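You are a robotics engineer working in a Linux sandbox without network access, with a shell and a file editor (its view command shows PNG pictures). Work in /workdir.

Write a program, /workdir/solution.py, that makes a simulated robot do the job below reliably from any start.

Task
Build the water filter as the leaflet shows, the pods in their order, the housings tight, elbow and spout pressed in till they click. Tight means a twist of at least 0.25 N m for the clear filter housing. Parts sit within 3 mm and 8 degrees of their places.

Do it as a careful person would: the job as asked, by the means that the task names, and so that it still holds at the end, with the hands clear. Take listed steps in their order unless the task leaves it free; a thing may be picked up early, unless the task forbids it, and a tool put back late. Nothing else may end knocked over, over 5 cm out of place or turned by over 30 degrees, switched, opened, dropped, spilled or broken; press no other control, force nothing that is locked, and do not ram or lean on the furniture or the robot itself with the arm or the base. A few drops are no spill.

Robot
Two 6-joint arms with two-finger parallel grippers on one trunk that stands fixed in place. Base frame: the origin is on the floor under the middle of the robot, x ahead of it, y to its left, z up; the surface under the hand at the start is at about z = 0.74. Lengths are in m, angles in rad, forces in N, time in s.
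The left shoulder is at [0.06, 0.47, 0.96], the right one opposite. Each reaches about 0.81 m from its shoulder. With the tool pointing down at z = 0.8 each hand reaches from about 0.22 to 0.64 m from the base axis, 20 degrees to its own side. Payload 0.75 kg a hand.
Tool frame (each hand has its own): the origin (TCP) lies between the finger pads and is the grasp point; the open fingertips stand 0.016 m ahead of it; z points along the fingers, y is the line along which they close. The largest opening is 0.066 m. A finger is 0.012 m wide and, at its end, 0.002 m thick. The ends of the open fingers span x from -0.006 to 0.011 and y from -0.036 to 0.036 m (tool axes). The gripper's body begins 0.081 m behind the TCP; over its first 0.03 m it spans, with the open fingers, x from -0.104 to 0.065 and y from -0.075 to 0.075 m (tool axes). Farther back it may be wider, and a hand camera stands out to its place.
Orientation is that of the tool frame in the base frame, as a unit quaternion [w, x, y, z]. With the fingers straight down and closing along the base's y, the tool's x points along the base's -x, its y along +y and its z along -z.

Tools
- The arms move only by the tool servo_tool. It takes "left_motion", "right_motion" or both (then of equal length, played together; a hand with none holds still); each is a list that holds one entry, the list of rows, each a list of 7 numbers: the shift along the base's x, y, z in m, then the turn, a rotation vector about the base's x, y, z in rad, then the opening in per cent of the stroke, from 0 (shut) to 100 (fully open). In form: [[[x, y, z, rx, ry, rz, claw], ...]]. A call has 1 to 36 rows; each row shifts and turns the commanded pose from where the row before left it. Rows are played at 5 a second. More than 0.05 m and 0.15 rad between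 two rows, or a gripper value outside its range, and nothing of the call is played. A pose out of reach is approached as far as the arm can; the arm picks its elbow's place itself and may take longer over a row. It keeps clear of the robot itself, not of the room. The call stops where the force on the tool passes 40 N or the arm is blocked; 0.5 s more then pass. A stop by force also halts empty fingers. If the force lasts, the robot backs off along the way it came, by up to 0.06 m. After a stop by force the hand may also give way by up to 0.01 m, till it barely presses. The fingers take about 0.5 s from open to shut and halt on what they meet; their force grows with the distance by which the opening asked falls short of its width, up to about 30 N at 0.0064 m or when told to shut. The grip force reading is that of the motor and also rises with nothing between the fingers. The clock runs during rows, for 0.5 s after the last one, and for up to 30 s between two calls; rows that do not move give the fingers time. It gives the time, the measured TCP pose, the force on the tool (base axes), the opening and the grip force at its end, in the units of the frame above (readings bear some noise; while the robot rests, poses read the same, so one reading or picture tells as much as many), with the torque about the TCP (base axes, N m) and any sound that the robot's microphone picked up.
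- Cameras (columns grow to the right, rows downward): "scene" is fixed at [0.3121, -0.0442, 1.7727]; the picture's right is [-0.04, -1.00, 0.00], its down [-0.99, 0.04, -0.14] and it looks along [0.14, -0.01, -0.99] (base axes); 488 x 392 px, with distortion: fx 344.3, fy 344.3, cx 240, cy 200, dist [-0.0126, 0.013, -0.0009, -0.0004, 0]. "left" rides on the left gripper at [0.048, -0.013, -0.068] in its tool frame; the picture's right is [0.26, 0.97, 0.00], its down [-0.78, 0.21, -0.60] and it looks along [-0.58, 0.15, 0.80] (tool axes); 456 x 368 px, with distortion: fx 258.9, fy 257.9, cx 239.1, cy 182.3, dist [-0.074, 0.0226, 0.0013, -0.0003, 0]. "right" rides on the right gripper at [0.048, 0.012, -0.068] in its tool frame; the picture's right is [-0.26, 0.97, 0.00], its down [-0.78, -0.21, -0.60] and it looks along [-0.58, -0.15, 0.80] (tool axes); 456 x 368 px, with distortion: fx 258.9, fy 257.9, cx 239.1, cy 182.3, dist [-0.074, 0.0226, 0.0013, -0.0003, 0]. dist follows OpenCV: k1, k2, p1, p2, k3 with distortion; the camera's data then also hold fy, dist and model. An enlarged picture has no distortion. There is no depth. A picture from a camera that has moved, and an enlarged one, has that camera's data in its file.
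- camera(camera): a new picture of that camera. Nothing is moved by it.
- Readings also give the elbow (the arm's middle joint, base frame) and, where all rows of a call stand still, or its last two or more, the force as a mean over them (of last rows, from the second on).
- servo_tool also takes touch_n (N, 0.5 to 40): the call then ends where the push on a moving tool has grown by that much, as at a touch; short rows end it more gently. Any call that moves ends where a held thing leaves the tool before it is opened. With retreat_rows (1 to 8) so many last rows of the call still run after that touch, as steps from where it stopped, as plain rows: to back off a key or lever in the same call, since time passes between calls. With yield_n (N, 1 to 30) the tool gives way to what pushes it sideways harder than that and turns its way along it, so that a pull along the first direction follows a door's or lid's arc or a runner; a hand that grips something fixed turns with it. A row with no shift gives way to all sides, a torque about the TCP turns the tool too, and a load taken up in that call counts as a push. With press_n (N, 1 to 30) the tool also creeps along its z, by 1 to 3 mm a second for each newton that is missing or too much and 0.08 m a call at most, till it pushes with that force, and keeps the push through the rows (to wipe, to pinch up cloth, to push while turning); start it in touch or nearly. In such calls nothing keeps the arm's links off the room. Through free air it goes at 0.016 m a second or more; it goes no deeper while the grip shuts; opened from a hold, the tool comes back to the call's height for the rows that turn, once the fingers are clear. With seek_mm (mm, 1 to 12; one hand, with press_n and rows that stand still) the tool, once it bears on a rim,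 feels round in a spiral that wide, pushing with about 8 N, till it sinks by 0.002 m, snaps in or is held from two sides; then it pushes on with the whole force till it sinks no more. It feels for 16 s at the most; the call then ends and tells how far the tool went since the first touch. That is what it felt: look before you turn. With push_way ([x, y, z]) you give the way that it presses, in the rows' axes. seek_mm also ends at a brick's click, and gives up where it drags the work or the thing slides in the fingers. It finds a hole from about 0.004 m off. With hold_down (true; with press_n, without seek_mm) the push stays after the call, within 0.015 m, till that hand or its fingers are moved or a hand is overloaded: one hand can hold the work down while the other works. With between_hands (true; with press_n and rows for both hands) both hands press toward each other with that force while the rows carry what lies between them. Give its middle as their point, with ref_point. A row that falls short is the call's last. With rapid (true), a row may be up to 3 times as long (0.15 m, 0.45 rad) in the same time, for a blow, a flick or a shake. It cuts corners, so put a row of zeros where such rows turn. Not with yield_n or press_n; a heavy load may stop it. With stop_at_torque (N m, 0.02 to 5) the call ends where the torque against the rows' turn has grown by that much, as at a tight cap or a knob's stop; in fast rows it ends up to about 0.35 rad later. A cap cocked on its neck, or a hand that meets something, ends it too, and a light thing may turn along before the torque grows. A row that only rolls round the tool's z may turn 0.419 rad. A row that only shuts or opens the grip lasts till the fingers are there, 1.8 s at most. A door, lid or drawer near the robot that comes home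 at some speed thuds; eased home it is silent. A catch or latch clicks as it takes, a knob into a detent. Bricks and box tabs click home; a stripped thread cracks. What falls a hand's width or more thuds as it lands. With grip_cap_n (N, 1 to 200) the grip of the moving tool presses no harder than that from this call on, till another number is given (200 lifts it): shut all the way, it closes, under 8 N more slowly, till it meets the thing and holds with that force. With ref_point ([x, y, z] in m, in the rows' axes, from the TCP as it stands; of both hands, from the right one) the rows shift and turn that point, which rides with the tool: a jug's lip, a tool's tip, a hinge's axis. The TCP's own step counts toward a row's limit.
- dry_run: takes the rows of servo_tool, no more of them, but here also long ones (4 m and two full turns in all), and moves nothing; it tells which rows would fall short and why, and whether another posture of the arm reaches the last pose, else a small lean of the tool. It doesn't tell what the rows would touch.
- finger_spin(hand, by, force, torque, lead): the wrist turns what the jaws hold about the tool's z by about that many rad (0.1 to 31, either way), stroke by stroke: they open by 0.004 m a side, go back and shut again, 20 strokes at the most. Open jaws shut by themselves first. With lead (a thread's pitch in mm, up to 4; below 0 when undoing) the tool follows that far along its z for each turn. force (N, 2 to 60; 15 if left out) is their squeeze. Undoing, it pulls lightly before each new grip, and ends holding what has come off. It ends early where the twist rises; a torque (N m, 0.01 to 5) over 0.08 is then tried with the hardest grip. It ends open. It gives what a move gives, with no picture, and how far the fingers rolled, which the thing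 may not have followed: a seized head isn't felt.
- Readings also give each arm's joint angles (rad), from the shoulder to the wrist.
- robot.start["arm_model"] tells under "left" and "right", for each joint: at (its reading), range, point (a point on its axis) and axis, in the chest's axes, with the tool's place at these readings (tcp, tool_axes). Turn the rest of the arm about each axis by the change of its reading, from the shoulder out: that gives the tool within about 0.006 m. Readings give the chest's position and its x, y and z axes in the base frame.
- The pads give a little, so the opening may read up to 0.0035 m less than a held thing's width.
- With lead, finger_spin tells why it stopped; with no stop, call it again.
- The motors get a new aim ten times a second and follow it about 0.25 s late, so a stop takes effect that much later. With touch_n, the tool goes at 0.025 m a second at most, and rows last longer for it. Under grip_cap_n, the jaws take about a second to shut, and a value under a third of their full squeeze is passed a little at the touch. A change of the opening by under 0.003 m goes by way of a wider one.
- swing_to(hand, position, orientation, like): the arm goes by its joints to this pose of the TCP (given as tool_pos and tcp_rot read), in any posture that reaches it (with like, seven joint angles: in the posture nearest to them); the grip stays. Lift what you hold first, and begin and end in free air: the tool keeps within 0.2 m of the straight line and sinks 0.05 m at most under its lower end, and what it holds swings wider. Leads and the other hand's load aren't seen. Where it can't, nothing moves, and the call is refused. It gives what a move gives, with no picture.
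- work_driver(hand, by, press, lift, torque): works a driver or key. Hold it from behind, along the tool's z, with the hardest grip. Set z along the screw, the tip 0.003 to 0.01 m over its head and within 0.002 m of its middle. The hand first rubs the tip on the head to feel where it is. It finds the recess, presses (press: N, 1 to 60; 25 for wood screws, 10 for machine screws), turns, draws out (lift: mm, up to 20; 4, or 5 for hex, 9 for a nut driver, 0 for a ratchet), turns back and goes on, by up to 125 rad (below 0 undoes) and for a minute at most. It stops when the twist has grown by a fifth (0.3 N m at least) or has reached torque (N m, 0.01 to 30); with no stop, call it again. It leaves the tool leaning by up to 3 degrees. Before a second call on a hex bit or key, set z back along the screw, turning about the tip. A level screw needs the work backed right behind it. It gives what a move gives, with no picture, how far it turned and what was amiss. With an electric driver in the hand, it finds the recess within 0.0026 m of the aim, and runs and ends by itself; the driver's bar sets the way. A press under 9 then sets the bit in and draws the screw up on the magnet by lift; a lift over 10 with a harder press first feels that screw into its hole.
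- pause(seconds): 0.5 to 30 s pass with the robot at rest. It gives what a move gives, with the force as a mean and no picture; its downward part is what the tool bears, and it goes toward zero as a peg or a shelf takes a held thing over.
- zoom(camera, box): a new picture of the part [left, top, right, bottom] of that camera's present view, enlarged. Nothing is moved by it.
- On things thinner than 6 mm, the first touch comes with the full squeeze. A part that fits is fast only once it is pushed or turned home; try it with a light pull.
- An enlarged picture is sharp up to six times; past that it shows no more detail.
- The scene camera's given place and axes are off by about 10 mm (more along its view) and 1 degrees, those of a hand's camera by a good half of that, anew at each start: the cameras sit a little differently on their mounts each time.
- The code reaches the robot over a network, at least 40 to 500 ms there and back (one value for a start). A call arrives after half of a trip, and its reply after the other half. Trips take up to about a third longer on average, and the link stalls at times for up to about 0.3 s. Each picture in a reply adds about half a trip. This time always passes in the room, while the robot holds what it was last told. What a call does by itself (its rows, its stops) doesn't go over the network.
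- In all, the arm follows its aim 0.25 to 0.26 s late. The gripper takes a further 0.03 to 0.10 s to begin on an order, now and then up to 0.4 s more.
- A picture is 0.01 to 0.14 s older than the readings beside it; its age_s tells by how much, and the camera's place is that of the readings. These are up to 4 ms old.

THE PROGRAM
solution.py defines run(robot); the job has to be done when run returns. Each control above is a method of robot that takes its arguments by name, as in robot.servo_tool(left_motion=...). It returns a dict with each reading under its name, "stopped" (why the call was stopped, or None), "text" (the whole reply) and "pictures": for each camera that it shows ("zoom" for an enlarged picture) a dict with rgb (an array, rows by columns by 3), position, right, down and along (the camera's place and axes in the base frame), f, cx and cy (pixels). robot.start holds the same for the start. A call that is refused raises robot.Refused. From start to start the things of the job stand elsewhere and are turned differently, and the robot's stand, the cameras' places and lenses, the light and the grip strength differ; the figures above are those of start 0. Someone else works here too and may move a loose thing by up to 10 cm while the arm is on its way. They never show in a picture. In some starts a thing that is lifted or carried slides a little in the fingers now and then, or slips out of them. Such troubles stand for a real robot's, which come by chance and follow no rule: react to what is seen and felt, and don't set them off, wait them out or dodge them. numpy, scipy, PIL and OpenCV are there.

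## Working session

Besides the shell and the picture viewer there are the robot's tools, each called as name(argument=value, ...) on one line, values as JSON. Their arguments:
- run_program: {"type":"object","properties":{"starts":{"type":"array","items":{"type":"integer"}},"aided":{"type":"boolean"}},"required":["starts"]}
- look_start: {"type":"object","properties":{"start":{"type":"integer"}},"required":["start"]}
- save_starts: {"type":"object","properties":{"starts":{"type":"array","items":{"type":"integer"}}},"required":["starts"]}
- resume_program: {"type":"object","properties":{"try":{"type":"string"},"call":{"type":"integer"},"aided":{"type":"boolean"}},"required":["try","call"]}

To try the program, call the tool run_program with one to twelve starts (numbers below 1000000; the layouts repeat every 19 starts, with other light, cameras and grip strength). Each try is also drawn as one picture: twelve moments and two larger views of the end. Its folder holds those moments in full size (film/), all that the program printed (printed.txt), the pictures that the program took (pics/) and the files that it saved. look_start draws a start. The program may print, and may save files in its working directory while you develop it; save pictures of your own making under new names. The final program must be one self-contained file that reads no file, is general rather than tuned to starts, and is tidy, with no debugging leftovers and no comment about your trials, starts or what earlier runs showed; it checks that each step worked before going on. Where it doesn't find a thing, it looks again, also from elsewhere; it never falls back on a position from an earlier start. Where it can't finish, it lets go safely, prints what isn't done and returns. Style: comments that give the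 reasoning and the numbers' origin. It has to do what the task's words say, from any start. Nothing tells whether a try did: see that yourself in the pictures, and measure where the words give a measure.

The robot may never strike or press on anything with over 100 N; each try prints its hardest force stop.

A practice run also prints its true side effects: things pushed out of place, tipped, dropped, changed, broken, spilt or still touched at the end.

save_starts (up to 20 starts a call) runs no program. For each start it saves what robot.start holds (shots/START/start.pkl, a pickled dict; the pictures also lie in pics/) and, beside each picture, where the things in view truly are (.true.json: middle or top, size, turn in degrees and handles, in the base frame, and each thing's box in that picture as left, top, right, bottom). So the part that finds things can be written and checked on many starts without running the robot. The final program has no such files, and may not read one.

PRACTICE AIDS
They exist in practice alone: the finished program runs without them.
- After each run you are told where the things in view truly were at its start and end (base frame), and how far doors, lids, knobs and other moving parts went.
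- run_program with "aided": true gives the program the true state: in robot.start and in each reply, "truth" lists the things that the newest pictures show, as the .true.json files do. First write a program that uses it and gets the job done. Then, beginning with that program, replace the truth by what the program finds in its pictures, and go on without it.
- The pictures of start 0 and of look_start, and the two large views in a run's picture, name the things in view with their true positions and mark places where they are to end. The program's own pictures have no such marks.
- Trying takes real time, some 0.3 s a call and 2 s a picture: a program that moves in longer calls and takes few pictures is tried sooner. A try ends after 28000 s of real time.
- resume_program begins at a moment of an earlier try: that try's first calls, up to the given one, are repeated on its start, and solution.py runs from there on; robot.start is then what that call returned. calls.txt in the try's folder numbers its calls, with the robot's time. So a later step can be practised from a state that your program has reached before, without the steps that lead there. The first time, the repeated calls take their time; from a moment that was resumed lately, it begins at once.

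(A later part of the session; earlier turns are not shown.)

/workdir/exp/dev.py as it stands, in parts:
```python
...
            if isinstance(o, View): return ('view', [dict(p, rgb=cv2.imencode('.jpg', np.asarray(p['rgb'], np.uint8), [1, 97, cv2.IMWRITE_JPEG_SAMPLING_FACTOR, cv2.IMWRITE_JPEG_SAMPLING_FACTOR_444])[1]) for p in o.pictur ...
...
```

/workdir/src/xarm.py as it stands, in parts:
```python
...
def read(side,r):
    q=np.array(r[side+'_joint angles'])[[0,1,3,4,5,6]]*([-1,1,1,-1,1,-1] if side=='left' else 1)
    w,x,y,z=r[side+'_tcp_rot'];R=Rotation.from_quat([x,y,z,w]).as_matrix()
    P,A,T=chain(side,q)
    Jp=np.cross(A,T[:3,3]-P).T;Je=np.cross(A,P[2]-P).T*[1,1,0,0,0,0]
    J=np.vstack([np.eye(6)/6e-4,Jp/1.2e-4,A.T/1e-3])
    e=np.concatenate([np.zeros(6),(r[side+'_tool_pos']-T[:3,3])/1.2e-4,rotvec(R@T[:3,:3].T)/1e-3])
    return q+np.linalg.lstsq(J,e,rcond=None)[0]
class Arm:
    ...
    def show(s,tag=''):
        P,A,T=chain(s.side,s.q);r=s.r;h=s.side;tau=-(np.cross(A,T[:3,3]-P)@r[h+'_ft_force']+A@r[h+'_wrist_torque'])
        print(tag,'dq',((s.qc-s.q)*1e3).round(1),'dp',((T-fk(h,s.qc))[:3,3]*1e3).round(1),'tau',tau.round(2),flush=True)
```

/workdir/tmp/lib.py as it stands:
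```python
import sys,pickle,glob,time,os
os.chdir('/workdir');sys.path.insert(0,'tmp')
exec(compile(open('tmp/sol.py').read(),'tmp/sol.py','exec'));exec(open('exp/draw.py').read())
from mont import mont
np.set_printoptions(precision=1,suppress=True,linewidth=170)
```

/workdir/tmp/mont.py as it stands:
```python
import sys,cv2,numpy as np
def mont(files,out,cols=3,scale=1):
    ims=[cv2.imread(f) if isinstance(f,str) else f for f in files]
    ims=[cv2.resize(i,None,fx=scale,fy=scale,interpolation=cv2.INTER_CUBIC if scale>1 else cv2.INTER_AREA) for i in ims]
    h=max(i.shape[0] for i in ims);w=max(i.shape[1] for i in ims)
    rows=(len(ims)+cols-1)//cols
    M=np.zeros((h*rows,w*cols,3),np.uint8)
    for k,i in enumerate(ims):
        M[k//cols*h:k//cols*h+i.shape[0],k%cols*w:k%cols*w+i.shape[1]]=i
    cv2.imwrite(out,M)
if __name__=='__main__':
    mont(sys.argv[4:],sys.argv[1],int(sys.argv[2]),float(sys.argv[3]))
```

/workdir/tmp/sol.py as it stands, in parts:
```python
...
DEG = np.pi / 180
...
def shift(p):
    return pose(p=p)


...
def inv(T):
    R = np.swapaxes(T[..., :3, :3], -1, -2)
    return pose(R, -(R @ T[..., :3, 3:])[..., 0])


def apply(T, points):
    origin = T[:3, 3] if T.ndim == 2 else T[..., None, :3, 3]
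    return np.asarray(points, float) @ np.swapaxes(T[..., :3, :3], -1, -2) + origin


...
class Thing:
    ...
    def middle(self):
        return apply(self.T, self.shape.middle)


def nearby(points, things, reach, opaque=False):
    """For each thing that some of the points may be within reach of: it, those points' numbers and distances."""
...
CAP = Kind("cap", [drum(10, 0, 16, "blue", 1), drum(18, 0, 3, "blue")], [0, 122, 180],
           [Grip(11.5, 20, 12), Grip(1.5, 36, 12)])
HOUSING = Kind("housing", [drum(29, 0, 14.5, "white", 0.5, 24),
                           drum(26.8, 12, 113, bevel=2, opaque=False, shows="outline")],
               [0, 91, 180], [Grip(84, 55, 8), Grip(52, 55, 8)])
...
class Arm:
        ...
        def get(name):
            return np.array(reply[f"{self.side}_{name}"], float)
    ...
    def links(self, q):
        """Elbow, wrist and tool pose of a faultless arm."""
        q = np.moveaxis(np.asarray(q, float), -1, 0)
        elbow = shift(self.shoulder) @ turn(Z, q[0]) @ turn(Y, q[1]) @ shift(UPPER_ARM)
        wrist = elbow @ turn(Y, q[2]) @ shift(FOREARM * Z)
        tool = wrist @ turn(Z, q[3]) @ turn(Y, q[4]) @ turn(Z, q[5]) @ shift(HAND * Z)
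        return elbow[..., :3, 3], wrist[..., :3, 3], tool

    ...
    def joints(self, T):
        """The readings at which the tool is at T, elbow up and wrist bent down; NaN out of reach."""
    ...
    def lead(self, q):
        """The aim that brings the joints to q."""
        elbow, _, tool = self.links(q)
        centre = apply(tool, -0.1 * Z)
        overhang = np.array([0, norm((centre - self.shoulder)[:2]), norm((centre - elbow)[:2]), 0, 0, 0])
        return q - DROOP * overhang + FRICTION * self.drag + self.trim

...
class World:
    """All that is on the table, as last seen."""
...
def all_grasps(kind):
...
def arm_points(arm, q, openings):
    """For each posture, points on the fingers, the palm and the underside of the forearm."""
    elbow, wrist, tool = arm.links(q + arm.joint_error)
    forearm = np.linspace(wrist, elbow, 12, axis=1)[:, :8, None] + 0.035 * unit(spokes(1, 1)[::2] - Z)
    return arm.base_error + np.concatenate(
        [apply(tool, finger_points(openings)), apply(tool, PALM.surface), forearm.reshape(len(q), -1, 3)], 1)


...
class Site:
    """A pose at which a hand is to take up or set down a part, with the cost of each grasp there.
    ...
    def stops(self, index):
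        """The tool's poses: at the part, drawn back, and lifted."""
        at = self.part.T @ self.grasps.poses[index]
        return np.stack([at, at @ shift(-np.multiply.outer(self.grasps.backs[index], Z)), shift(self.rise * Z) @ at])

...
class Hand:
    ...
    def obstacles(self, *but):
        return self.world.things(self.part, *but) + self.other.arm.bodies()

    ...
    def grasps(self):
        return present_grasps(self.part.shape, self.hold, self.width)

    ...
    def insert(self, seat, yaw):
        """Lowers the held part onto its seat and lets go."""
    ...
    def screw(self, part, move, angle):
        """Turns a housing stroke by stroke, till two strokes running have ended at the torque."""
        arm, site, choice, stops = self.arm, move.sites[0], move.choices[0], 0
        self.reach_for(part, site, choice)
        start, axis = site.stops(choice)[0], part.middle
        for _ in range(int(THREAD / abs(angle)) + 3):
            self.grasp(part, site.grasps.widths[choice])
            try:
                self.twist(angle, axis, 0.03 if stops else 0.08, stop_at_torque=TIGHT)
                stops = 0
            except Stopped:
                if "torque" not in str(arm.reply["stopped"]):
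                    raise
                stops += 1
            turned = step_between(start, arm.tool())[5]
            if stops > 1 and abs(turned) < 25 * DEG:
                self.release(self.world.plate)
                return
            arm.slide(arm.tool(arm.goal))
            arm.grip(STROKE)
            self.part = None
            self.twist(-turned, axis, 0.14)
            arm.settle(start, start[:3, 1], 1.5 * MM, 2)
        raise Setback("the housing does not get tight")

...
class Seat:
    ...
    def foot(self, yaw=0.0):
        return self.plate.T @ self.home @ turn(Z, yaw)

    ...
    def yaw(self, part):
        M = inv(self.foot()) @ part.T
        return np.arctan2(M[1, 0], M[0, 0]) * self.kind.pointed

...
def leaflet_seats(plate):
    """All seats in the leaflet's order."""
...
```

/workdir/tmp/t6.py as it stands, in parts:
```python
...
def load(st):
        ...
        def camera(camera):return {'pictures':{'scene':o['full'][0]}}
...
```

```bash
        start, goal = self.places(part, [(T, 0) for T in ends], ghosts), self.places(part, self.goals(seat))
        straight = best_chain([start, goal]) if direct else NO_MOVE
        if straight.cost < 2.5 * REGRIP:
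            return straight, True
        rests = self.places(part, self.rests(part))
        move = min(straight, best_chain([start, rests, goal]), key=lambda move: move.cost)
        if move is NO_MOVE:
            move = best_chain([start, rests, rests, goal])
        return move, move is straight and move is not NO_MOVE

    def candidates(self, seat):
        """The parts that could fill a seat; like parts go to their seats in the order they lie from left to right."""
        parts = [part for part in self.world.parts if part.shape is seat.kind and not part.done]
        rank = sum(other.kind is seat.kind and not other.part and other.y < seat.y for other in self.seats)
        ys = sorted(part.middle[1] for part in parts)[:rank + 1]
        return sorted(parts, key=lambda part: abs(part.middle[1] - ys[-1]) + 0.1 * part.middle[0] - seat.holds(part))

    def stroke(self, part, angle):
        """The best grasp for turning a standing part toward that angle, and how far it gets."""
        turns, best = np.linspace(0, angle, int(abs(angle) / (20 * DEG)) + 2), (np.inf, NO_MOVE, 0)
        for hand in self.hands:
            obstacles = hand.obstacles(part)
            sites = [Site(hand, Thing(part.shape, part.T @ turn(Z, yaw)), all_grasps(part.shape), obstacles, rise=0)
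                     for yaw in turns]
            for count in range(2, len(turns) + 1):
                move = best_move(sites[:count], rigid=True)
                best = min(best, ((move.cost / count + 2) / (count - 1), move, turns[count - 1]), key=lambda way: way[0])
        if best[1] is NO_MOVE:
            raise Setback(f"there is no room to turn the {part.shape.name}")
        return best[1:]

    # -- the steps

    def relay(self, part, move):
        """Lays the part on the board where the move ends, or else as near as its hold allows."""
        hand, target = move.sites[0].hand, move.sites[1].part
        hand.pick(part, move.sites[0], move.choices[0])
        hand.set_down(hand.carry(self.ways_down(hand, [(target.T, 0)])))
        hand.park()

    def fetch_early(self, seat):
        """Brings a part to the front now if the stations would later be in the way."""
        ghosts = [Thing(STACK, self.world.plate.T @ shift(y * MM * Y)) for y in STATIONS]
        for part in self.candidates(seat)[:1]:
            if apply(inv(self.world.plate.T), part.middle)[0] > 0:
                self.world.survey()
                later, direct = self.plan(part, seat, ghosts)
                if not direct:
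                    now, _ = self.plan(part, seat, direct=False)
                    if now.cost < later.cost - 1:
                        self.relay(part, now)

    def bring(self, seat):
        """Gets a part to stand in the seat."""
        for _ in range(5):
            self.world.survey()
            for part in self.candidates(seat):
                if part.holder and seat.holds(part, within=9 * MM if seat.over else 2.5 * MM):
                    return part
                move, direct = self.plan(part, seat)
                if move is not NO_MOVE:
                    break
            else:
                raise Setback(f"no {seat.kind.name} is within reach")
            if not direct:
                self.relay(part, move)
                continue
            hand = move.sites[0].hand
            hand.pick(part, move.sites[0], move.choices[0])
            part.T = hand.carry(self.ways_down(hand, self.goals(seat)))
            hand.insert(seat, seat.yaw(part))
            if seat.holds(part):
                return part
            break
        raise Setback(f"the {seat} does not sit right")

    def screw_on(self, seat, part):
        move, angle = self.stroke(part, -159 * DEG)
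        move.sites[0].hand.screw(part, move, angle)
        if not seat.holds(part, -8 * MM):
            raise Setback(f"the {seat} is stuck short of its ring")

    def snap_in(self, seat, part):
        """Turns a fitting in its port till it points at the robot, and presses it home."""
        for _ in range(6):
            # The long spout has to swing round on the side away from the housings.
            outward = np.sign(seat.y) * np.pi / 2 * (seat.kind is SPOUT)
            wanted = wrap(-seat.yaw(part) - outward) + outward
            move, angle = self.stroke(part, wanted)
            hand = move.sites[0].hand
            for other in self.hands:
                if other is not hand:
                    other.park()
            hand.reach_for(part, move.sites[0], move.choices[0])
            hand.grasp(part, move.sites[0].grasps.widths[move.choices[0]])
            hand.twist(angle, part.T[:3, 3], 0.1)
            for _ in range(3 * (angle == wanted)):
                hand.study_load(hand.views(part.anchor, part.middle), plate=True)
                if abs(seat.yaw(part)) < 2.5 * DEG:
                    snapped = hand.press()
                    hand.release(self.world.plate)
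                    if snapped and seat.holds(part) and abs(seat.yaw(part)) < 6 * DEG:
                        return
                    raise Setback(f"the {seat} has not clicked home")
                hand.twist(-seat.yaw(part), part.T[:3, 3], 0.03)
            hand.release(self.world.plate)
        raise Setback(f"the {seat} does not turn")

    def fill(self, seat):
        part = self.bring(seat)
        if seat.kind is HOUSING:
            self.free_hands()
            self.screw_on(seat, part)
        elif seat.kind.pointed:
            self.snap_in(seat, part)
        seat.part, part.done = part, True

    def build(self):
        self.persist(self.get_ready)
        for hand in self.hands:
            self.persist(hand.calibrate)
        self.persist(self.world.survey)
        for seat in self.seats:
            if seat.core or seat.over:
                self.persist(self.fetch_early, seat)
        for seat in self.seats:
            self.persist(self.fill, seat)


def run(robot):
    job = Job(robot)
    try:
        job.build()
    except Setback:
        print("not done:", ", ".join(str(seat) for seat in job.seats if not seat.part) or "the whole job")
    job.persist(job.free_hands)
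EOF
cat > exp/dev.py <<'EOF'
# ================================================================ DEV HARNESS
import pickle as _pk, os as _os, time as _time, traceback as _tb, json as _json, resource as _res
np.set_printoptions(precision=1, suppress=True, linewidth=200)
cv2.setNumThreads(1)
exec(open('/workdir/exp/draw.py').read())
_CFG = _json.load(open('/workdir/tmp/cfg.json'))
class _D: calls = 0; t = 0; n = 0; depth = 0; truth = {}; job = None; log = None; robot = None; t0 = _time.time(); mock = False; cur = None
def _log(*a):
    _D.log.write('%4d %6.1f ' % (_D.calls, _D.t) + ' ' * _D.depth + ' '.join(str(x) for x in a) + '\n'); _D.log.flush()
_print = print
def print(*a, **k):
    _log('PRINT', *a)
    if not str(a[0]).startswith('setback') or _D.mock: _print(*a, **k)
class _Robot:
    def __init__(s, r): s._r = r; s.start = r.start; s.Refused = r.Refused
    def __getattr__(s, name):
        f = getattr(s._r, name)
        def g(**k):
            _D.calls += 1
            r = f(**k); _D.t = r.get('time_s', _D.t)
            if r.get('truth'): _D.truth[k.get('camera')] = (_D.calls, r['truth'])
            if r.get('stopped'): _log('STOP', name, r['stopped'], '|', r['text'][:260].replace('\n', ' '))
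            if 'heard' in r.get('text', ''): _log('HEARD', r['text'].partition('heard')[2][:60].replace('\n', ' '))
            return r
        return g
def _names():
    N = {}
    for k, v in globals().items():
        if isinstance(v, Shape) or (isinstance(v, type) and v.__module__ == Shape.__module__): N[k] = v
        elif k in ('PODS', 'CARTRIDGES', 'FINGERS'): N.update({f'{k}{i}': x for i, x in enumerate(v)})
    N['robot'] = _D.robot
    return N
def _save(obj, path):
    ids = {id(v): k for k, v in _names().items()}
    class P(_pk.Pickler):
        def persistent_id(s, o):
            if isinstance(o, View): return ('view', [dict(p, rgb=cv2.imencode('.jpg', np.asarray(p['rgb'], np.uint8), [1, 97, cv2.IMWRITE_JPEG_SAMPLING_FACTOR, cv2.IMWRITE_JPEG_SAMPLING_FACTOR_444])[1]) for p in o.pictures], o.T, o.white, o.blockers)
            return ids.get(id(o))
    with open(path, 'wb') as f: P(f).dump(obj)
def _load(path):
    N = _names(); seen = {}
    class U(_pk.Unpickler):
        def persistent_load(s, k):
            if isinstance(k, tuple):
                key = k[1][0]['rgb'].tobytes()
                if key not in seen: seen[key] = View([dict(p, rgb=cv2.imdecode(p['rgb'], 1)) for p in k[1]], *k[2:])
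                return seen[key]
            return N[k]
    with open(path, 'rb') as f: return U(f).load()
_vi = View.__init__
def _vinit(s, pictures, T, white, blockers): _vi(s, pictures, T, white, blockers); s.white = white
View.__init__ = _vinit
def _fmt(x):
    if isinstance(x, Thing): return '%s@%s t%.0f' % (x.shape.name, (x.middle * 1e3).round(), angle_between(x.T[:3, 2], Z) / DEG)
    if isinstance(x, Move):
        if x is NO_MOVE: return 'NO_MOVE'
        o = '%s c%.1f' % (x.sites[0].hand.arm.side, x.cost)
        for s, k in list(zip(x.sites, x.choices))[::max(1, len(x.sites) - 1)]:
            T = s.stops(k)[0]; o += ' [%s c%.1f hd%.0f tl%.0f q%s]' % (_fmt(s.part), s.cost[k], np.arctan2(T[1, 2], T[0, 2]) / DEG, np.arccos(-T[2, 2]) / DEG, s.hand.arm.joints(T))
        return o
    if isinstance(x, (Seat, str, bool, np.bool_)): return str(x)
    if isinstance(x, (float, np.floating)): return '%.3f' % x
    if isinstance(x, tuple): return ' '.join(_fmt(y) for y in x)
    if isinstance(x, Hand): return x.arm.side[0].upper()
    return ''
def _trace(cls, name, after=None, enter=True):
    f = getattr(cls, name, None)
    if f is None: return
    def g(*a, **k):
        if enter: _log(name, _fmt(a))
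        _D.depth += 1; t = _time.process_time(); c = _D.calls
        try: r = f(*a, **k)
        finally: _D.depth -= 1
        if after: _log(name, '->', after(r, *a, **k), '(%dc %.1fs)' % (_D.calls - c, _time.process_time() - t))
        return r
    setattr(cls, name, g)
def _true(part):
    """error against the truth, in the plate's frame"""
    W = _D.job.world; L = [t for c, T in sorted(_D.truth.values(), key=lambda x: -x[0]) if c > _D.calls - 2 for t in T]
    for t in L:
        if 'manifold' in t['name'] or 'base' in t['name']: _D.plate = t
    L = [t for t in L if all(w in t['name'] for w in part.shape.name.split())]
    if not L: return ''
    G = shift(np.round((W.plate.T[:3, 3] - [.548, -.03, 0]) / .05) * .05 * [1, 1, 0] + [.54807, -.0301, .7817]) @ inv(W.plate.T)
    m = apply(G, part.middle); t = min(L, key=lambda t: norm(m - t['centre']))
    return 'TRUE err %s tilt %s' % ((m - t['centre']) * 1e3, t['tilt'])
def _picture(views, things, tag, about):
    if _D.mock: return
    W = _D.job.world; ims = []
    for v in views:
        near = norm(v.T[:3, 3] - about) < .25
        ims.append(draw(v, things, W.things(), scale=400 / (v.high - v.low)[1], text=tag) if near else draw(v, things, W.things(), scale=400, about=about, size=.16))
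    cv2.imwrite('v/%04d.jpg' % _D.calls, np.hstack([i[:399] for i in ims]))
_study = Hand.study
def _st(s, views, *fr, plate=False, **k):
    W = s.world; p0 = W.plate.T; th = [f.subject for f in fr]; T0 = [t.T for t in th]
    if _CFG.get('keep') and not _D.mock:
        lv, W.last_view = W.last_view, None; _save((s, views, fr, plate), 'v/%04d.pkl' % _D.calls); W.last_view = lv
    try: r = _study(s, views, *fr, plate=plate, **k)
    finally: _picture(views, th + [W.plate] * plate, '%d %s' % (_D.calls, th[0].shape.name), th[0].anchor)
    o = 'share %s' % np.array2string(np.array(_D.shares), precision=2)
    for t, T in zip(th, T0): o += ' | %s d%s r%.1f tilt %.1f' % (t.shape.name, (t.anchor - apply(T, t.shape.anchor)) * 1e3, angle_between(T[:3, 2], t.T[:3, 2]) / DEG, t.tilt / DEG)
    if plate: o += ' | plate %s' % (step_between(p0, W.plate.T) * 1e3)
    if plate and _D.cur: o += ' | vs mouth %s foot %s yaw %.1f' % ((th[0].T - _D.cur.mouth())[:3, 3] * 1e3, (th[0].T - _D.cur.foot())[:3, 3] * 1e3, _D.cur.yaw(th[0]) / DEG)
    _log('study', o, _true(th[0]))
    return r
Hand.study = _st
_fit = fit
def fit(*a, **k):
    _D.shares = _fit(*a, **k); return _D.shares
def _off(arm, T): d = step_between(T, arm.tool()); return 'off %s %.1fdeg' % (d[:3] * 1e3, norm(d[3:]) / DEG)
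for _n in ('pick', 'insert', 'release', 'set_down', 'screw', 'calibrate', 'reach_for'): _trace(Hand, _n)
for _n in ('relay', 'fill', 'snap_in', 'screw_on'): _trace(Job, _n)
_trace(World, 'lose')
_trace(Job, 'plan', lambda r, *a, **k: _fmt(r), False); _trace(Job, 'stroke', lambda r, *a, **k: _fmt(r), False)
_trace(Arm, 'settle', lambda r, s, T, *a, **k: _off(s, T) + ' trim %s' % (s.trim * 1e3).round(), False)
_trace(Arm, 'grip', lambda r, s, *a, **k: 'w %.1f' % (s.width * 1e3), False)
_trace(Hand, 'advance', lambda r, s, T, *a, **k: _off(s.arm, T) + ' F %s' % s.arm.force, False)
_trace(Hand, 'travel', lambda r, s, q: _off(s.arm, s.arm.tool(q)) + ' q %s' % q, False)
_trace(Hand, 'twist', lambda r, s, a, *b, **k: '%.0f ' % (a / DEG) + _off(s.arm, s.arm.tool(s.arm.goal)) + ' Mz %.2f F %s' % (s.arm.torque[2], s.arm.force), False)
_trace(Hand, 'entered', lambda r, *a: r, False); _trace(Hand, 'press', lambda r, *a: r, False)
_trace(Camera, 'calibrate', lambda r, s, *a: '%.2f %s %s' % (r, s.arm.base_error * 1e3, s.arm.joint_error * 1e3), False)
_view = World.view
def _vw(s, camera, *a, **k):
    v = _view(s, camera, *a, **k)
    if camera is s.camera: _D.scene = v
    return v
World.view = _vw
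def _sv(r, W, *a, **k):
    if not _D.mock: cv2.imwrite('v/s%04d.jpg' % _D.calls, draw(_D.scene, W.things(), scale=760, about=W.board.T[:3, 3] + .05 * X, size=.8, text=_os.path.basename(_os.getcwd()) + ' %d' % _D.calls))
    return 'missing %s weak %s' % ([k.name for k in W.missing], [(t.shape.name, round(float(x), 2)) for t, x in W.seen.items() if x < .5 and t in W.things() and not getattr(t, 'done', 0)])
_trace(World, 'survey', _sv, False)
_search = World.search
def _se(s, kind, views, hints):
    if not _D.mock and getattr(_D, 'saved', 0) != _D.calls: _D.saved = _D.calls; _save((s, views), 'v/search%04d.pkl' % _D.calls)
    n = len(s.parts); _search(s, kind, views, hints); _log('search', kind.name, [_fmt(p) for p in s.parts[n:]])
World.search = _se
class _Enough(BaseException): pass
_persist = Job.persist
def _ps(s, step, *a, **k):
    _D.n += 1
    if _D.n <= getattr(s, '_skip', 0): return
    _D.cur = a[0] if a and isinstance(a[0], Seat) else None
    if _D.cur:
        try: s.free_hands()
        except Setback as e: _log('setback before checkpoint', e)
        if not _D.mock and (step.__name__ == 'fill' or not getattr(_D, 'first', 0)):
            _D.first = 1; _D.robot.pause(seconds=.5); s._skip = _D.n - 1; _save(s, 'ck_%04d.pkl' % _D.calls); _log('CHECKPOINT', step.__name__, a[0], 'real %.0fs cpu %.0fs mem %dMB' % (_time.time() - _D.t0, _time.process_time(), _res.getrusage(0).ru_maxrss / 1024))
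        if _CFG.get('until') and _CFG['until'] in f'{step.__name__} {a[0]}' or _os.path.exists('/workdir/tmp/halt'): raise _Enough
    if 'tries' in _CFG: k['tries'] = _CFG['tries']
    return _persist(s, step, *a, **k)
Job.persist = _ps
_Job, _run = Job, run
_ji = Job.__init__
def _jinit(s, robot):
    if _D.resume: s.__dict__.update(_load(_D.resume).__dict__)
    else: _ji(s, robot)
    _D.job = s
Job.__init__ = _jinit
def run(robot):
    _os.makedirs('v', exist_ok=True); _D.log = open('log.txt', 'w'); _D.robot = _Robot(robot); _D.resume = None
    if robot.start.get('time_s', 0) > 1:
        _D.resume = _CFG['resume']; _D.calls = int(_D.resume[-8:-4])
    try: _run(_D.robot)
    except _Enough: pass
    except Exception: _log(_tb.format_exc()); _print('CRASH', _tb.format_exc().splitlines()[-1])
    _log('END', sum(bool(s.part) for s in _D.job.seats), 'seats; real %.0fs cpu %.0fs' % (_time.time() - _D.t0, _time.process_time()))
EOF
echo '{"until":"fetch_early","keep":1,"tries":2}' > tmp/cfg.json
python build.py exp/dev.py && head -5 runs/019_start0/calls.txt && python -c "
import json;print([t['name'] for t in json.load(open('shots/0/pics/'+[f for f in __import__('os').listdir('shots/0/pics') if 'true' in f][0]))])" 2>&1 | cut -c1-600
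```

```text
1 2.7 s swing_to
2 5.7 s swing_to
3 5.8 s camera
4 5.9 s zoom
5 6.0 s zoom
Traceback (most recent call last):
  File "<string>", line 2, in <module>
    import json;print([t['name'] for t in json.load(open('shots/0/pics/'+[f for f in __import__('os').listdir('shots/0/pics') if 'true' in f][0]))])
                       ~^^^^^^^^
TypeError: string indices must be integers, not 'str'
```

```bash
cd /workdir && cat > tmp/mock.py <<'EOF'
"""kinematics-only stand-in for the robot, from a checkpoint: python tmp/mock.py CK.pkl [tag] -> tmp/mock/TAG.txt"""
import sys,os
os.environ['OPENBLAS_NUM_THREADS']='1';os.chdir('/workdir')
exec(compile(open('tmp/sol.py').read(),'tmp/sol.py','exec'));exec(compile(open('exp/dev.py').read(),'exp/dev.py','exec'))
_CFG.clear();_CFG['tries']=2;_D.mock=True
class R:
    class Refused(Exception):pass
    start={};t=0;w={'left':.066,'right':.066};got=0;turned=0
    def rep(s,stopped=None):
        r=dict(stopped=stopped,text='',time_s=s.t)
        for a in _D.job.world.arms:
            h=a.side;q=a.goal;T=a.links(q)[2]
            r.update({h+'_joint angles':np.insert(q*a.mirror,2,0),h+'_tool_pos':T[:3,3],h+'_tcp_rot':np.roll(Rotation.from_matrix(T[:3,:3]).as_quat(),1),h+'_grip_width':s.w[h],h+'_wrist_torque':np.zeros(3),h+'_ft_force':np.zeros(3)})
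        return r
    def servo_tool(s,**k):
        for h in s.w:
            for row in k.get(h+'_motion',[[]])[0]:s.w[h]=row[6]*.00066 or s.got;s.t+=.2
        s.t+=.8
        if 'stop_at_torque' in k:
            s.turned+=abs(sum(row[5] for h in s.w for row in k.get(h+'_motion',[[]])[0]))
            if s.turned>21:
                a=[h.arm for h in _D.job.hands if h.part][0];a.goal=a.q;return s.rep('torque')
        return s.rep()
    def swing_to(s,**k):return s.rep()
    def pause(s,**k):return s.rep()
r=R()
_g=Hand.grasp
def g(s,part,width,*a,**k):r.got=width-.001;return _g(s,part,width,*a,**k)
Hand.grasp=g
_s=Hand.screw
def sc(s,part,*a):r.turned=0;_s(s,part,*a);part.T=shift(-.008*Z)@part.T
Hand.screw=sc
_p=Hand.press
def pr(s,*a):_p(s,*a);return True
Hand.press=pr
def st(s,views,*fr,**k):
    p=fr[0].subject
    if s.part is None and p.holder is s.world.plate and p.shape is not HOUSING:p.T=_D.cur.foot(_D.cur.yaw(p))
    return .8
Hand.study=st;Hand.views=lambda *a,**k:[];World.survey=lambda *a,**k:None
tag=sys.argv[2] if len(sys.argv)>2 else sys.argv[1].split('start')[1].split('/')[0]
_D.log=open(f'tmp/mock/{tag}.txt','w');_D.robot=_Robot(r);_D.resume=sys.argv[1]
_run(_D.robot);L=open(f'tmp/mock/{tag}.txt').read()
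_print(tag,sum(bool(s.part) for s in _D.job.seats),'seats',L.count(' relay '),'relays',_D.calls,'calls %.0f s sim, %.0f s cpu'%(r.t,_time.process_time()),_res.getrusage(0).ru_maxrss//1024,'MB')
EOF
cat > tmp/mk.py <<'EOF'
__name__='x'
exec(open('/workdir/tmp/t6.py').read())
o,W,cams,M,truth=load(0)
exec(open('exp/dev.py').read())
_D.robot=W.camera.robot
J=object.__new__(Job);J.world=W;J.hands=[Hand(W,a) for a in W.arms];J.seats=leaflet_seats(W.plate);J._skip=4;W.last_view=None
for a in W.arms:a.goal=a.q.copy();a.aim=a.lead(a.q);a.adrift=False;del cams[a].enlarge
_save(J,'tmp/mock/ck0.pkl')
EOF
python tmp/mk.py && python tmp/mock.py tmp/mock/ck0.pkl 0 2>&1 | tail -20
```

```text
   left 0.35 [14.4 -7.6  2. ] [ 1.4  4.3  2.  -2.  10.7 15.8] [ 49.3 -17.2 -71.1]
   right 0.70 [ 10.2 -11.2  -0.8] [  9.6   3.   -3.1  -8.  -30.    4.4] [ 50.5  12.9 -64.2]
   3.973728895187378 7.110893487930298
setback: no cap is within reach
setback: no cap is within reach
not done: cap at station 3, housing at station 2, housing at station 1, housing at station 3, elbow, spout
0 14 seats 0 relays 173 calls 449 s sim, 23 s cpu 145 MB
```

```bash
cd /workdir && grep -E "plan|stroke|PRINT" tmp/mock/0.txt | cut -c12-260
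```

```text
 plan -> right c4.7 [black cartridge@[ 665. -290.  780.] t0 c2.9 hd70 tl22 q[ 0.2  1.   0.8  0.4  1.2 -1.1]] [black cartridge@[561. -38. 836.] t0 c1.8 hd40 tl23 q[ 0.7  1.   0.6 -0.   1.1  0. ]] True (0c 0.2s)
 plan -> NO_MOVE False (0c 2.9s)
 plan -> NO_MOVE False (0c 2.8s)
 plan -> left c27.5 [housing@[723. 196. 793.] t58 c2.5 hd5 tl52 q[-0.5  1.1  0.8  0.9  0.6 -1.1]] [housing@[388. 244. 780.] t91 c10.6 hd180 tl19 q[-0.6  0.5  1.8 -0.2  1.1  2.7]] False (0c 1.1s)
 plan -> left c27.5 [housing@[723. 196. 793.] t58 c2.5 hd5 tl52 q[-0.5  1.1  0.8  0.9  0.6 -1.1]] [housing@[388. 244. 780.] t91 c10.6 hd180 tl19 q[-0.6  0.5  1.8 -0.2  1.1  2.7]] False (0c 1.0s)
 plan -> NO_MOVE False (0c 0.5s)
 plan -> NO_MOVE False (0c 0.5s)
  plan -> left c4.6 [ring@[351. 163. 762.] t0 c2.2 hd10 tl23 q[-1.   0.5  2.   0.7  0.6 -1.8]] [ring@[560.  52. 789.] t0 c2.4 hd-40 tl23 q[-0.7  0.9  1.   0.   0.8 -0. ]] True (0c 0.3s)
  plan -> right c4.6 [ring@[352.  72. 762.] t0 c2.1 hd31 tl30 q[ 1.2  0.9  1.2 -0.5  0.7  1. ]] [ring@[561. -38. 789.] t0 c2.5 hd40 tl30 q[ 0.7  1.   1.  -0.   0.7  0.1]] True (0c 0.3s)
  plan -> right c4.3 [ring@[352. -18. 762.] t0 c1.9 hd30 tl23 q[ 1.1  0.7  1.5 -0.4  0.6  0.9]] [ring@[ 561. -128.  789.] t0 c2.4 hd40 tl23 q[ 0.6  0.8  1.2  0.1  0.7 -0.1]] True (0c 0.3s)
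  plan -> right c2.7 [tube@[ 494. -274.  810.] t0 c1.5 hd-59 tl45 q[ 0.7  0.7  1.5 -0.8  1.3  2.2]] [tube@[560.  52. 834.] t0 c1.2 hd50 tl45 q[ 0.8  1.   0.8  0.1  0.6 -0.1]] True (0c 0.1s)
  plan -> right c0.8 [tube@[ 547. -273.  810.] t0 c0.5 hd1 tl30 q[ 0.5  0.5  1.8 -0.5  0.5  0.9]] [tube@[561. -38. 834.] t0 c0.3 hd40 tl30 q[ 0.7  0.9  0.9 -0.   0.9  0. ]] True (0c 0.1s)
  plan -> right c0.9 [tube@[ 600. -273.  810.] t0 c0.6 hd-39 tl23 q[ 0.5  0.8  1.1 -0.4  1.1  1.3]] [tube@[ 561. -128.  834.] t0 c0.3 hd40 tl23 q[ 0.6  0.7  1.2  0.1  0.9 -0.1]] True (0c 0.1s)
  plan -> right c3.8 [white cartridge@[ 467. -216.  792.] t0 c1.9 hd-60 tl52 q[ 0.9  0.9  1.3 -0.8  1.5  2.3]] [white cartridge@[560.  52. 836.] t0 c1.9 hd30 tl52 q[ 0.9  1.   0.9 -0.7  0.5  0.9]] True (0c 0.1s)
  plan -> right c1.6 [black cartridge@[ 665. -290.  780.] t0 c1.2 hd-40 tl37 q[ 0.5  1.   0.9 -0.7  1.1  1.5]] [black cartridge@[561. -38. 836.] t0 c0.5 hd30 tl38 q[ 0.8  0.8  1.1 -0.3  0.6  0.4]] True (0c 0.1s)
  plan -> right c2.2 [orange pod@[427. -47. 762.] t0 c1.5 hd15 tl30 q[ 1.   0.8  1.5 -0.6  0.6  1.2]] [orange pod@[ 561. -128.  806.] t0 c0.7 hd30 tl30 q[ 0.6  0.7  1.4 -0.1  0.6  0.2]] True (0c 0.2s)
  plan -> right c1.8 [green pod@[ 423. -145.  762.] t0 c1.4 hd11 tl23 q[ 0.8  0.6  1.8 -0.5  0.5  1.1]] [green pod@[ 561. -128.  826.] t0 c0.5 hd30 tl23 q[ 0.6  0.8  1.2 -0.1  0.8  0.1]] True (0c 0.2s)
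  plan -> right c2.2 [yellow pod@[ 414. -281.  762.] t0 c1.7 hd-39 tl23 q[ 0.7  0.5  2.  -0.6  0.7  1.9]] [yellow pod@[ 561. -128.  846.] t0 c0.5 hd30 tl23 q[ 0.6  0.7  1.2 -0.   0.9  0.1]] True (0c 0.2s)
  plan -> right c2.3 [purple pod@[ 332. -276.  762.] t0 c1.8 hd-29 tl23 q[ 0.9  0.4  2.3 -0.7  0.6  2. ]] [purple pod@[ 561. -128.  866.] t0 c0.5 hd30 tl23 q[ 0.6  0.7  1.2 -0.   0.9  0.1]] True (0c 0.2s)
  plan -> left c4.0 [cap@[433. 180. 760.] t0 c2.1 hd7 tl22 q[-0.8  0.5  1.9  0.6  0.5 -1.4]] [cap@[560.  52. 884.] t0 c1.9 hd-40 tl23 q[-0.7  0.8  0.9  0.   1.  -0. ]] True (0c 0.2s)
  plan -> right c3.9 [cap@[420.  42. 760.] t0 c2.0 hd61 tl30 q[ 1.   0.9  1.2  0.1  0.5 -0.2]] [cap@[561. -38. 884.] t0 c2.0 hd40 tl30 q[ 0.7  0.8  0.9 -0.   0.9  0. ]] True (0c 0.3s)
  plan -> NO_MOVE False (0c 4.2s)
 PRINT setback: no cap is within reach
  plan -> NO_MOVE False (0c 3.9s)
 PRINT setback: no cap is within reach
 PRINT not done: cap at station 3, housing at station 2, housing at station 1, housing at station 3, elbow, spout
```

```bash
cd /workdir && cat > tmp/dl.py <<'EOF'
import sys,os,glob,time
os.environ['OPENBLAS_NUM_THREADS']='1';os.chdir('/workdir');sys.path.insert(0,'tmp')
exec(compile(open('tmp/sol.py').read(),'tmp/sol.py','exec'));exec(compile(open('exp/dev.py').read(),'exp/dev.py','exec'))
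from mont import mont
_CFG.clear();_D.mock=True;_D.log=open('/dev/null','w');_D.robot=object();print=_print
def why(J,part,hand,ghosts=()):
    s=Site(hand,part,all_grasps(part.shape),hand.obstacles(part)+list(ghosts));arm=hand.arm
    idx=np.flatnonzero(np.isfinite(s.cost));print(hand.arm.side,len(idx),'reachable, rise',s.rise)
    for k in idx[np.argsort(s.cost[idx])][:40]:
        at,back,lifted=s.stops(k);q=arm.joints(np.stack([at,back,lifted]));P=arm_points(arm,q,s.grasps.openings[k])
        o=[(t.shape.name,round(d.min()*1e3),int(i[d.argmin()]//P.shape[1]),(apply(inv(at),P[0,i[d.argmin()]%P.shape[1]])*1e3).round().astype(int).tolist()) for t,i,d in nearby(P.reshape(-1,3),s.obstacles,.01) if d.min()<.0057]
        print(k,'hd %.0f tl %.0f up %.1f'%(np.arctan2(at[1,2],at[0,2])/DEG,np.arccos(-at[2,2])/DEG,at[2,0]),q[0],o)
EOF
cat > tmp/w.py <<'EOF'
exec(open('/workdir/tmp/dl.py').read())
J=_D.job=_load('tmp/mock/ck0.pkl')
p=max([p for p in J.world.parts if p.shape is CAP],key=lambda p:p.middle[0]);print(_fmt(p))
for h in J.hands:why(J,p,h)
import pickle
st=pickle.load(open('shots/0/start.pkl','rb'));print(st['arm_model']['right'])
EOF
python tmp/w.py | cut -c1-900
```

```text
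cap@[673. -98. 748.] t0
left 0 reachable, rise 0.025
right 22 reachable, rise 0.025
830 hd 20 tl 45 up -0.7 [ 0.6  1.1  0.9 -0.5  0.5  0.6] [('base plate', -14, 0, [66, -24, -71]), ('table', 5, 0, [8, 19, 16])]
832 hd 40 tl 45 up -0.7 [ 0.5  1.1  0.9  0.3  0.4 -0.4] [('base plate', -14, 0, [66, 8, -71]), ('board', 5, 0, [13, 30, -6]), ('table', 5, 0, [9, 19, 16])]
831 hd 30 tl 45 up -0.7 [ 0.6  1.1  0.9 -0.1  0.4  0.1] [('base plate', -14, 0, [66, -8, -71]), ('table', 5, 0, [9, 19, 16])]
869 hd 50 tl 52 up -0.8 [ 0.5  1.1  0.9  1.1  0.4 -1.3] [('base plate', -14, 0, [54, 24, -78]), ('board', 0, 0, [66, -24, -71]), ('table', 5, 0, [8, -19, 16])]
866 hd 20 tl 52 up -0.8 [ 0.6  1.1  1.  -1.   0.3  1.2] [('base plate', -14, 0, [55, -24, -78]), ('board', 0, 0, [66, 24, -71]), ('table', 5, 0, [9, 19, 16])]
905 hd 50 tl 60 up -0.9 [ 0.5  1.1  1.   1.7  0.4 -1.9] [('base plate', -14, 0, [51, 24, -100]), ('board', -6, 0, [66, 24, -85]), ('table', -2, 0, [66, -24, -71]), ('tube', 4, 1, [30, -17, -171])]
2235 hd 30 tl 45 up -0.7 [ 0.6  1.1  0.9 -0.1  0.4  0.1] [('base plate', -14, 0, [51, 24, -71]), ('board', -2, 0, [17, 28, -12]), ('table', -5, 0, [9, 27, 16])]
902 hd 20 tl 60 up -0.9 [ 0.6  1.1  1.1 -1.9  0.3  2.1] [('base plate', -15, 2, [66, 12, -78]), ('board', -6, 0, [66, -24, -86]), ('table', -2, 0, [66, 24, -71])]
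2270 hd 20 tl 52 up -0.8 [ 0.6  1.1  1.  -1.1  0.3  1.2] [('base plate', -15, 2, [66, 24, -71]), ('board', -6, 0, [66, 12, -78]), ('table', -5, 0, [8, 27, 16])]
938 hd 20 tl 67 up -0.9 [ 0.6  1.1  1.1 -2.4  0.4  2.5] [('base plate', -15, 1, [19, 34, -28]), ('board', -6, 1, [66, -24, -86]), ('table', -15, 0, [66, 24, -71]), ('white cartridge', -5, 1, [30, -26, -186])]
940 hd 40 tl 67 up -0.9 [ 0.5  1.1  1.2  2.7  0.4 -2.7] [('base plate', -15, 1, [19, 34, -28]), ('board', -6, 1, [66, -24, -86]), ('table', -15, 0, [66, 24, -71]), ('tube', -2, 1, [29, -19, -205]), ('white cartridge', -7, 1, [30, 35, -200])]
416 hd 20 tl 45 up 0.7 [ 0.6  1.1  0.9 -0.5  0.4 -2.5] [('base plate', -15, 0, [-79, 0, -92]), ('board', -6, 0, [-118, -18, -102]), ('table', -1, 0, [-118, -30, -92]), ('white cartridge', -4, 1, [-118, 30, -140])]
383 hd 50 tl 52 up 0.8 [0.5 1.1 1.  1.1 0.4 1.8] [('base plate', -13, 0, [-56, -30, -92]), ('board', -4, 0, [-118, 30, -140]), ('table', -21, 0, [-118, 30, -92]), ('rack', -10, 1, [-118, 30, -124]), ('tube', -1, 1, [-118, 18, -130])]
2306 hd 20 tl 60 up -0.9 [ 0.6  1.1  1.1 -1.9  0.3  2.1] [('base plate', -15, 2, [51, -24, -71]), ('board', -6, 0, [16, 46, -20]), ('table', -12, 0, [66, 24, -71]), ('white cartridge', 4, 1, [30, -35, -184])]
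418 hd 40 tl 45 up 0.7 [0.5 1.1 0.9 0.4 0.4 2.7] [('base plate', -15, 0, [-79, 0, -92]), ('board', -6, 0, [-118, -18, -102]), ('table', -1, 0, [-118, -30, -92]), ('white cartridge', -2, 1, [-118, -30, -140])]
347 hd 50 tl 60 up 0.9 [0.5 1.1 1.1 1.7 0.4 1.2] [('base plate', -14, 0, [-40, -30, -92]), ('board', -6, 2, [-92, 10, -92]), ('table', -23, 0, [-118, -30, -124]), ('rack', -11, 1, [-92, 10, -140]), ('tube', -3, 1, [-42, 17, -171])]
380 hd 20 tl 52 up 0.8 [ 0.6  1.1  1.  -1.1  0.3 -1.9] [('base plate', -13, 0, [-56, -30, -92]), ('board', -4, 0, [-118, -30, -140]), ('table', -21, 0, [-118, -30, -92]), ('white cartridge', -7, 1, [-118, 30, -140])]
344 hd 20 tl 60 up 0.9 [ 0.6  1.1  1.1 -2.   0.3 -1. ] [('base plate', -14, 0, [-24, -23, -65]), ('board', -6, 2, [-92, -10, -92]), ('table', -23, 0, [-118, 30, -124]), ('white cartridge', -2, 1, [-42, 35, -184])]
310 hd 40 tl 70 up 0.9 [0.5 1.1 1.2 2.7 0.5 0.3] [('base plate', -15, 1, [-15, -44, -44]), ('board', -6, 0, [-12, -32, -13]), ('table', -24, 1, [-105, 20, -140]), ('rack', 3, 1, [-42, 35, -151]), ('tube', -3, 1, [-42, 17, -200]), ('white cartridge', -6, 1, [-13, -35, -200])]
1822 hd 40 tl 45 up 0.7 [0.5 1.1 0.9 0.4 0.4 2.7] [('base plate', -15, 0, [-23, -53, -50]), ('board', -6, 0, [-9, -40, -7]), ('table', -11, 0, [-118, -30, -92]), ('rack', 4, 1, [-118, 30, -124]), ('white cartridge', -2, 1, [-118, -30, -140])]
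1784 hd 20 tl 52 up 0.8 [ 0.6  1.1  1.  -1.1  0.3 -1.8] [('base plate', -15, 0, [-24, -31, -65]), ('board', -6, 0, [-71, 30, -92]), ('table', -23, 0, [-118, 18, -102]), ('white cartridge', -7, 1, [-118, 30, -140])]
1748 hd 20 tl 60 up 0.9 [ 0.6  1.1  1.1 -2.   0.3 -1. ] [('base plate', -15, 0, [-56, 30, -140]), ('board', -6, 0, [-7, -44, -15]), ('table', -24, 0, [-87, 30, -92]), ('white cartridge', -5, 1, [-42, 26, -186])]
{'at': [1.06168, 0.31922, 0.0, 1.15035, -0.00017, 1.69157, 1.05749], 'range': [[-3.05433, 3.05433], [-1.81514, 1.22173], [0.0, 0.0], [0.03491, 3.10669], [-3.05433, 3.05433], [-1.8326, 2.19911], [-3.05433, 3.05433]], 'point': [[0.06, -0.47, -0.0481], [0.06, -0.47, 0.0], [0.06, -0.47, 0.0], [0.1334, -0.3384, 0.2662], [0.2304, -0.1647, 0.2864], [0.2789, -0.0778, 0.2965], [0.2779, -0.0796, 0.1917]], 'axis': [[0.0, 0.0, 1.0], [-0.8732, 0.4874, 0.0], [0.0, 0.0, 0.0], [-0.8732, 0.4874, 0.0], [0.4849, 0.8687, 0.101], [-0.8732, 0.4874, -0.0002], [-0.0094, -0.0172, -0.9998]], 'slides': [False, False, False, False, False, False, False], 'tcp': [0.2771, -0.0813, 0.0968], 'tool_axes': [[-1.0, -0.0033, 0.0087], [-0.0035, 0.9998, -0.0172], [-0.0086, -0.0172, -0.9998]]}
```

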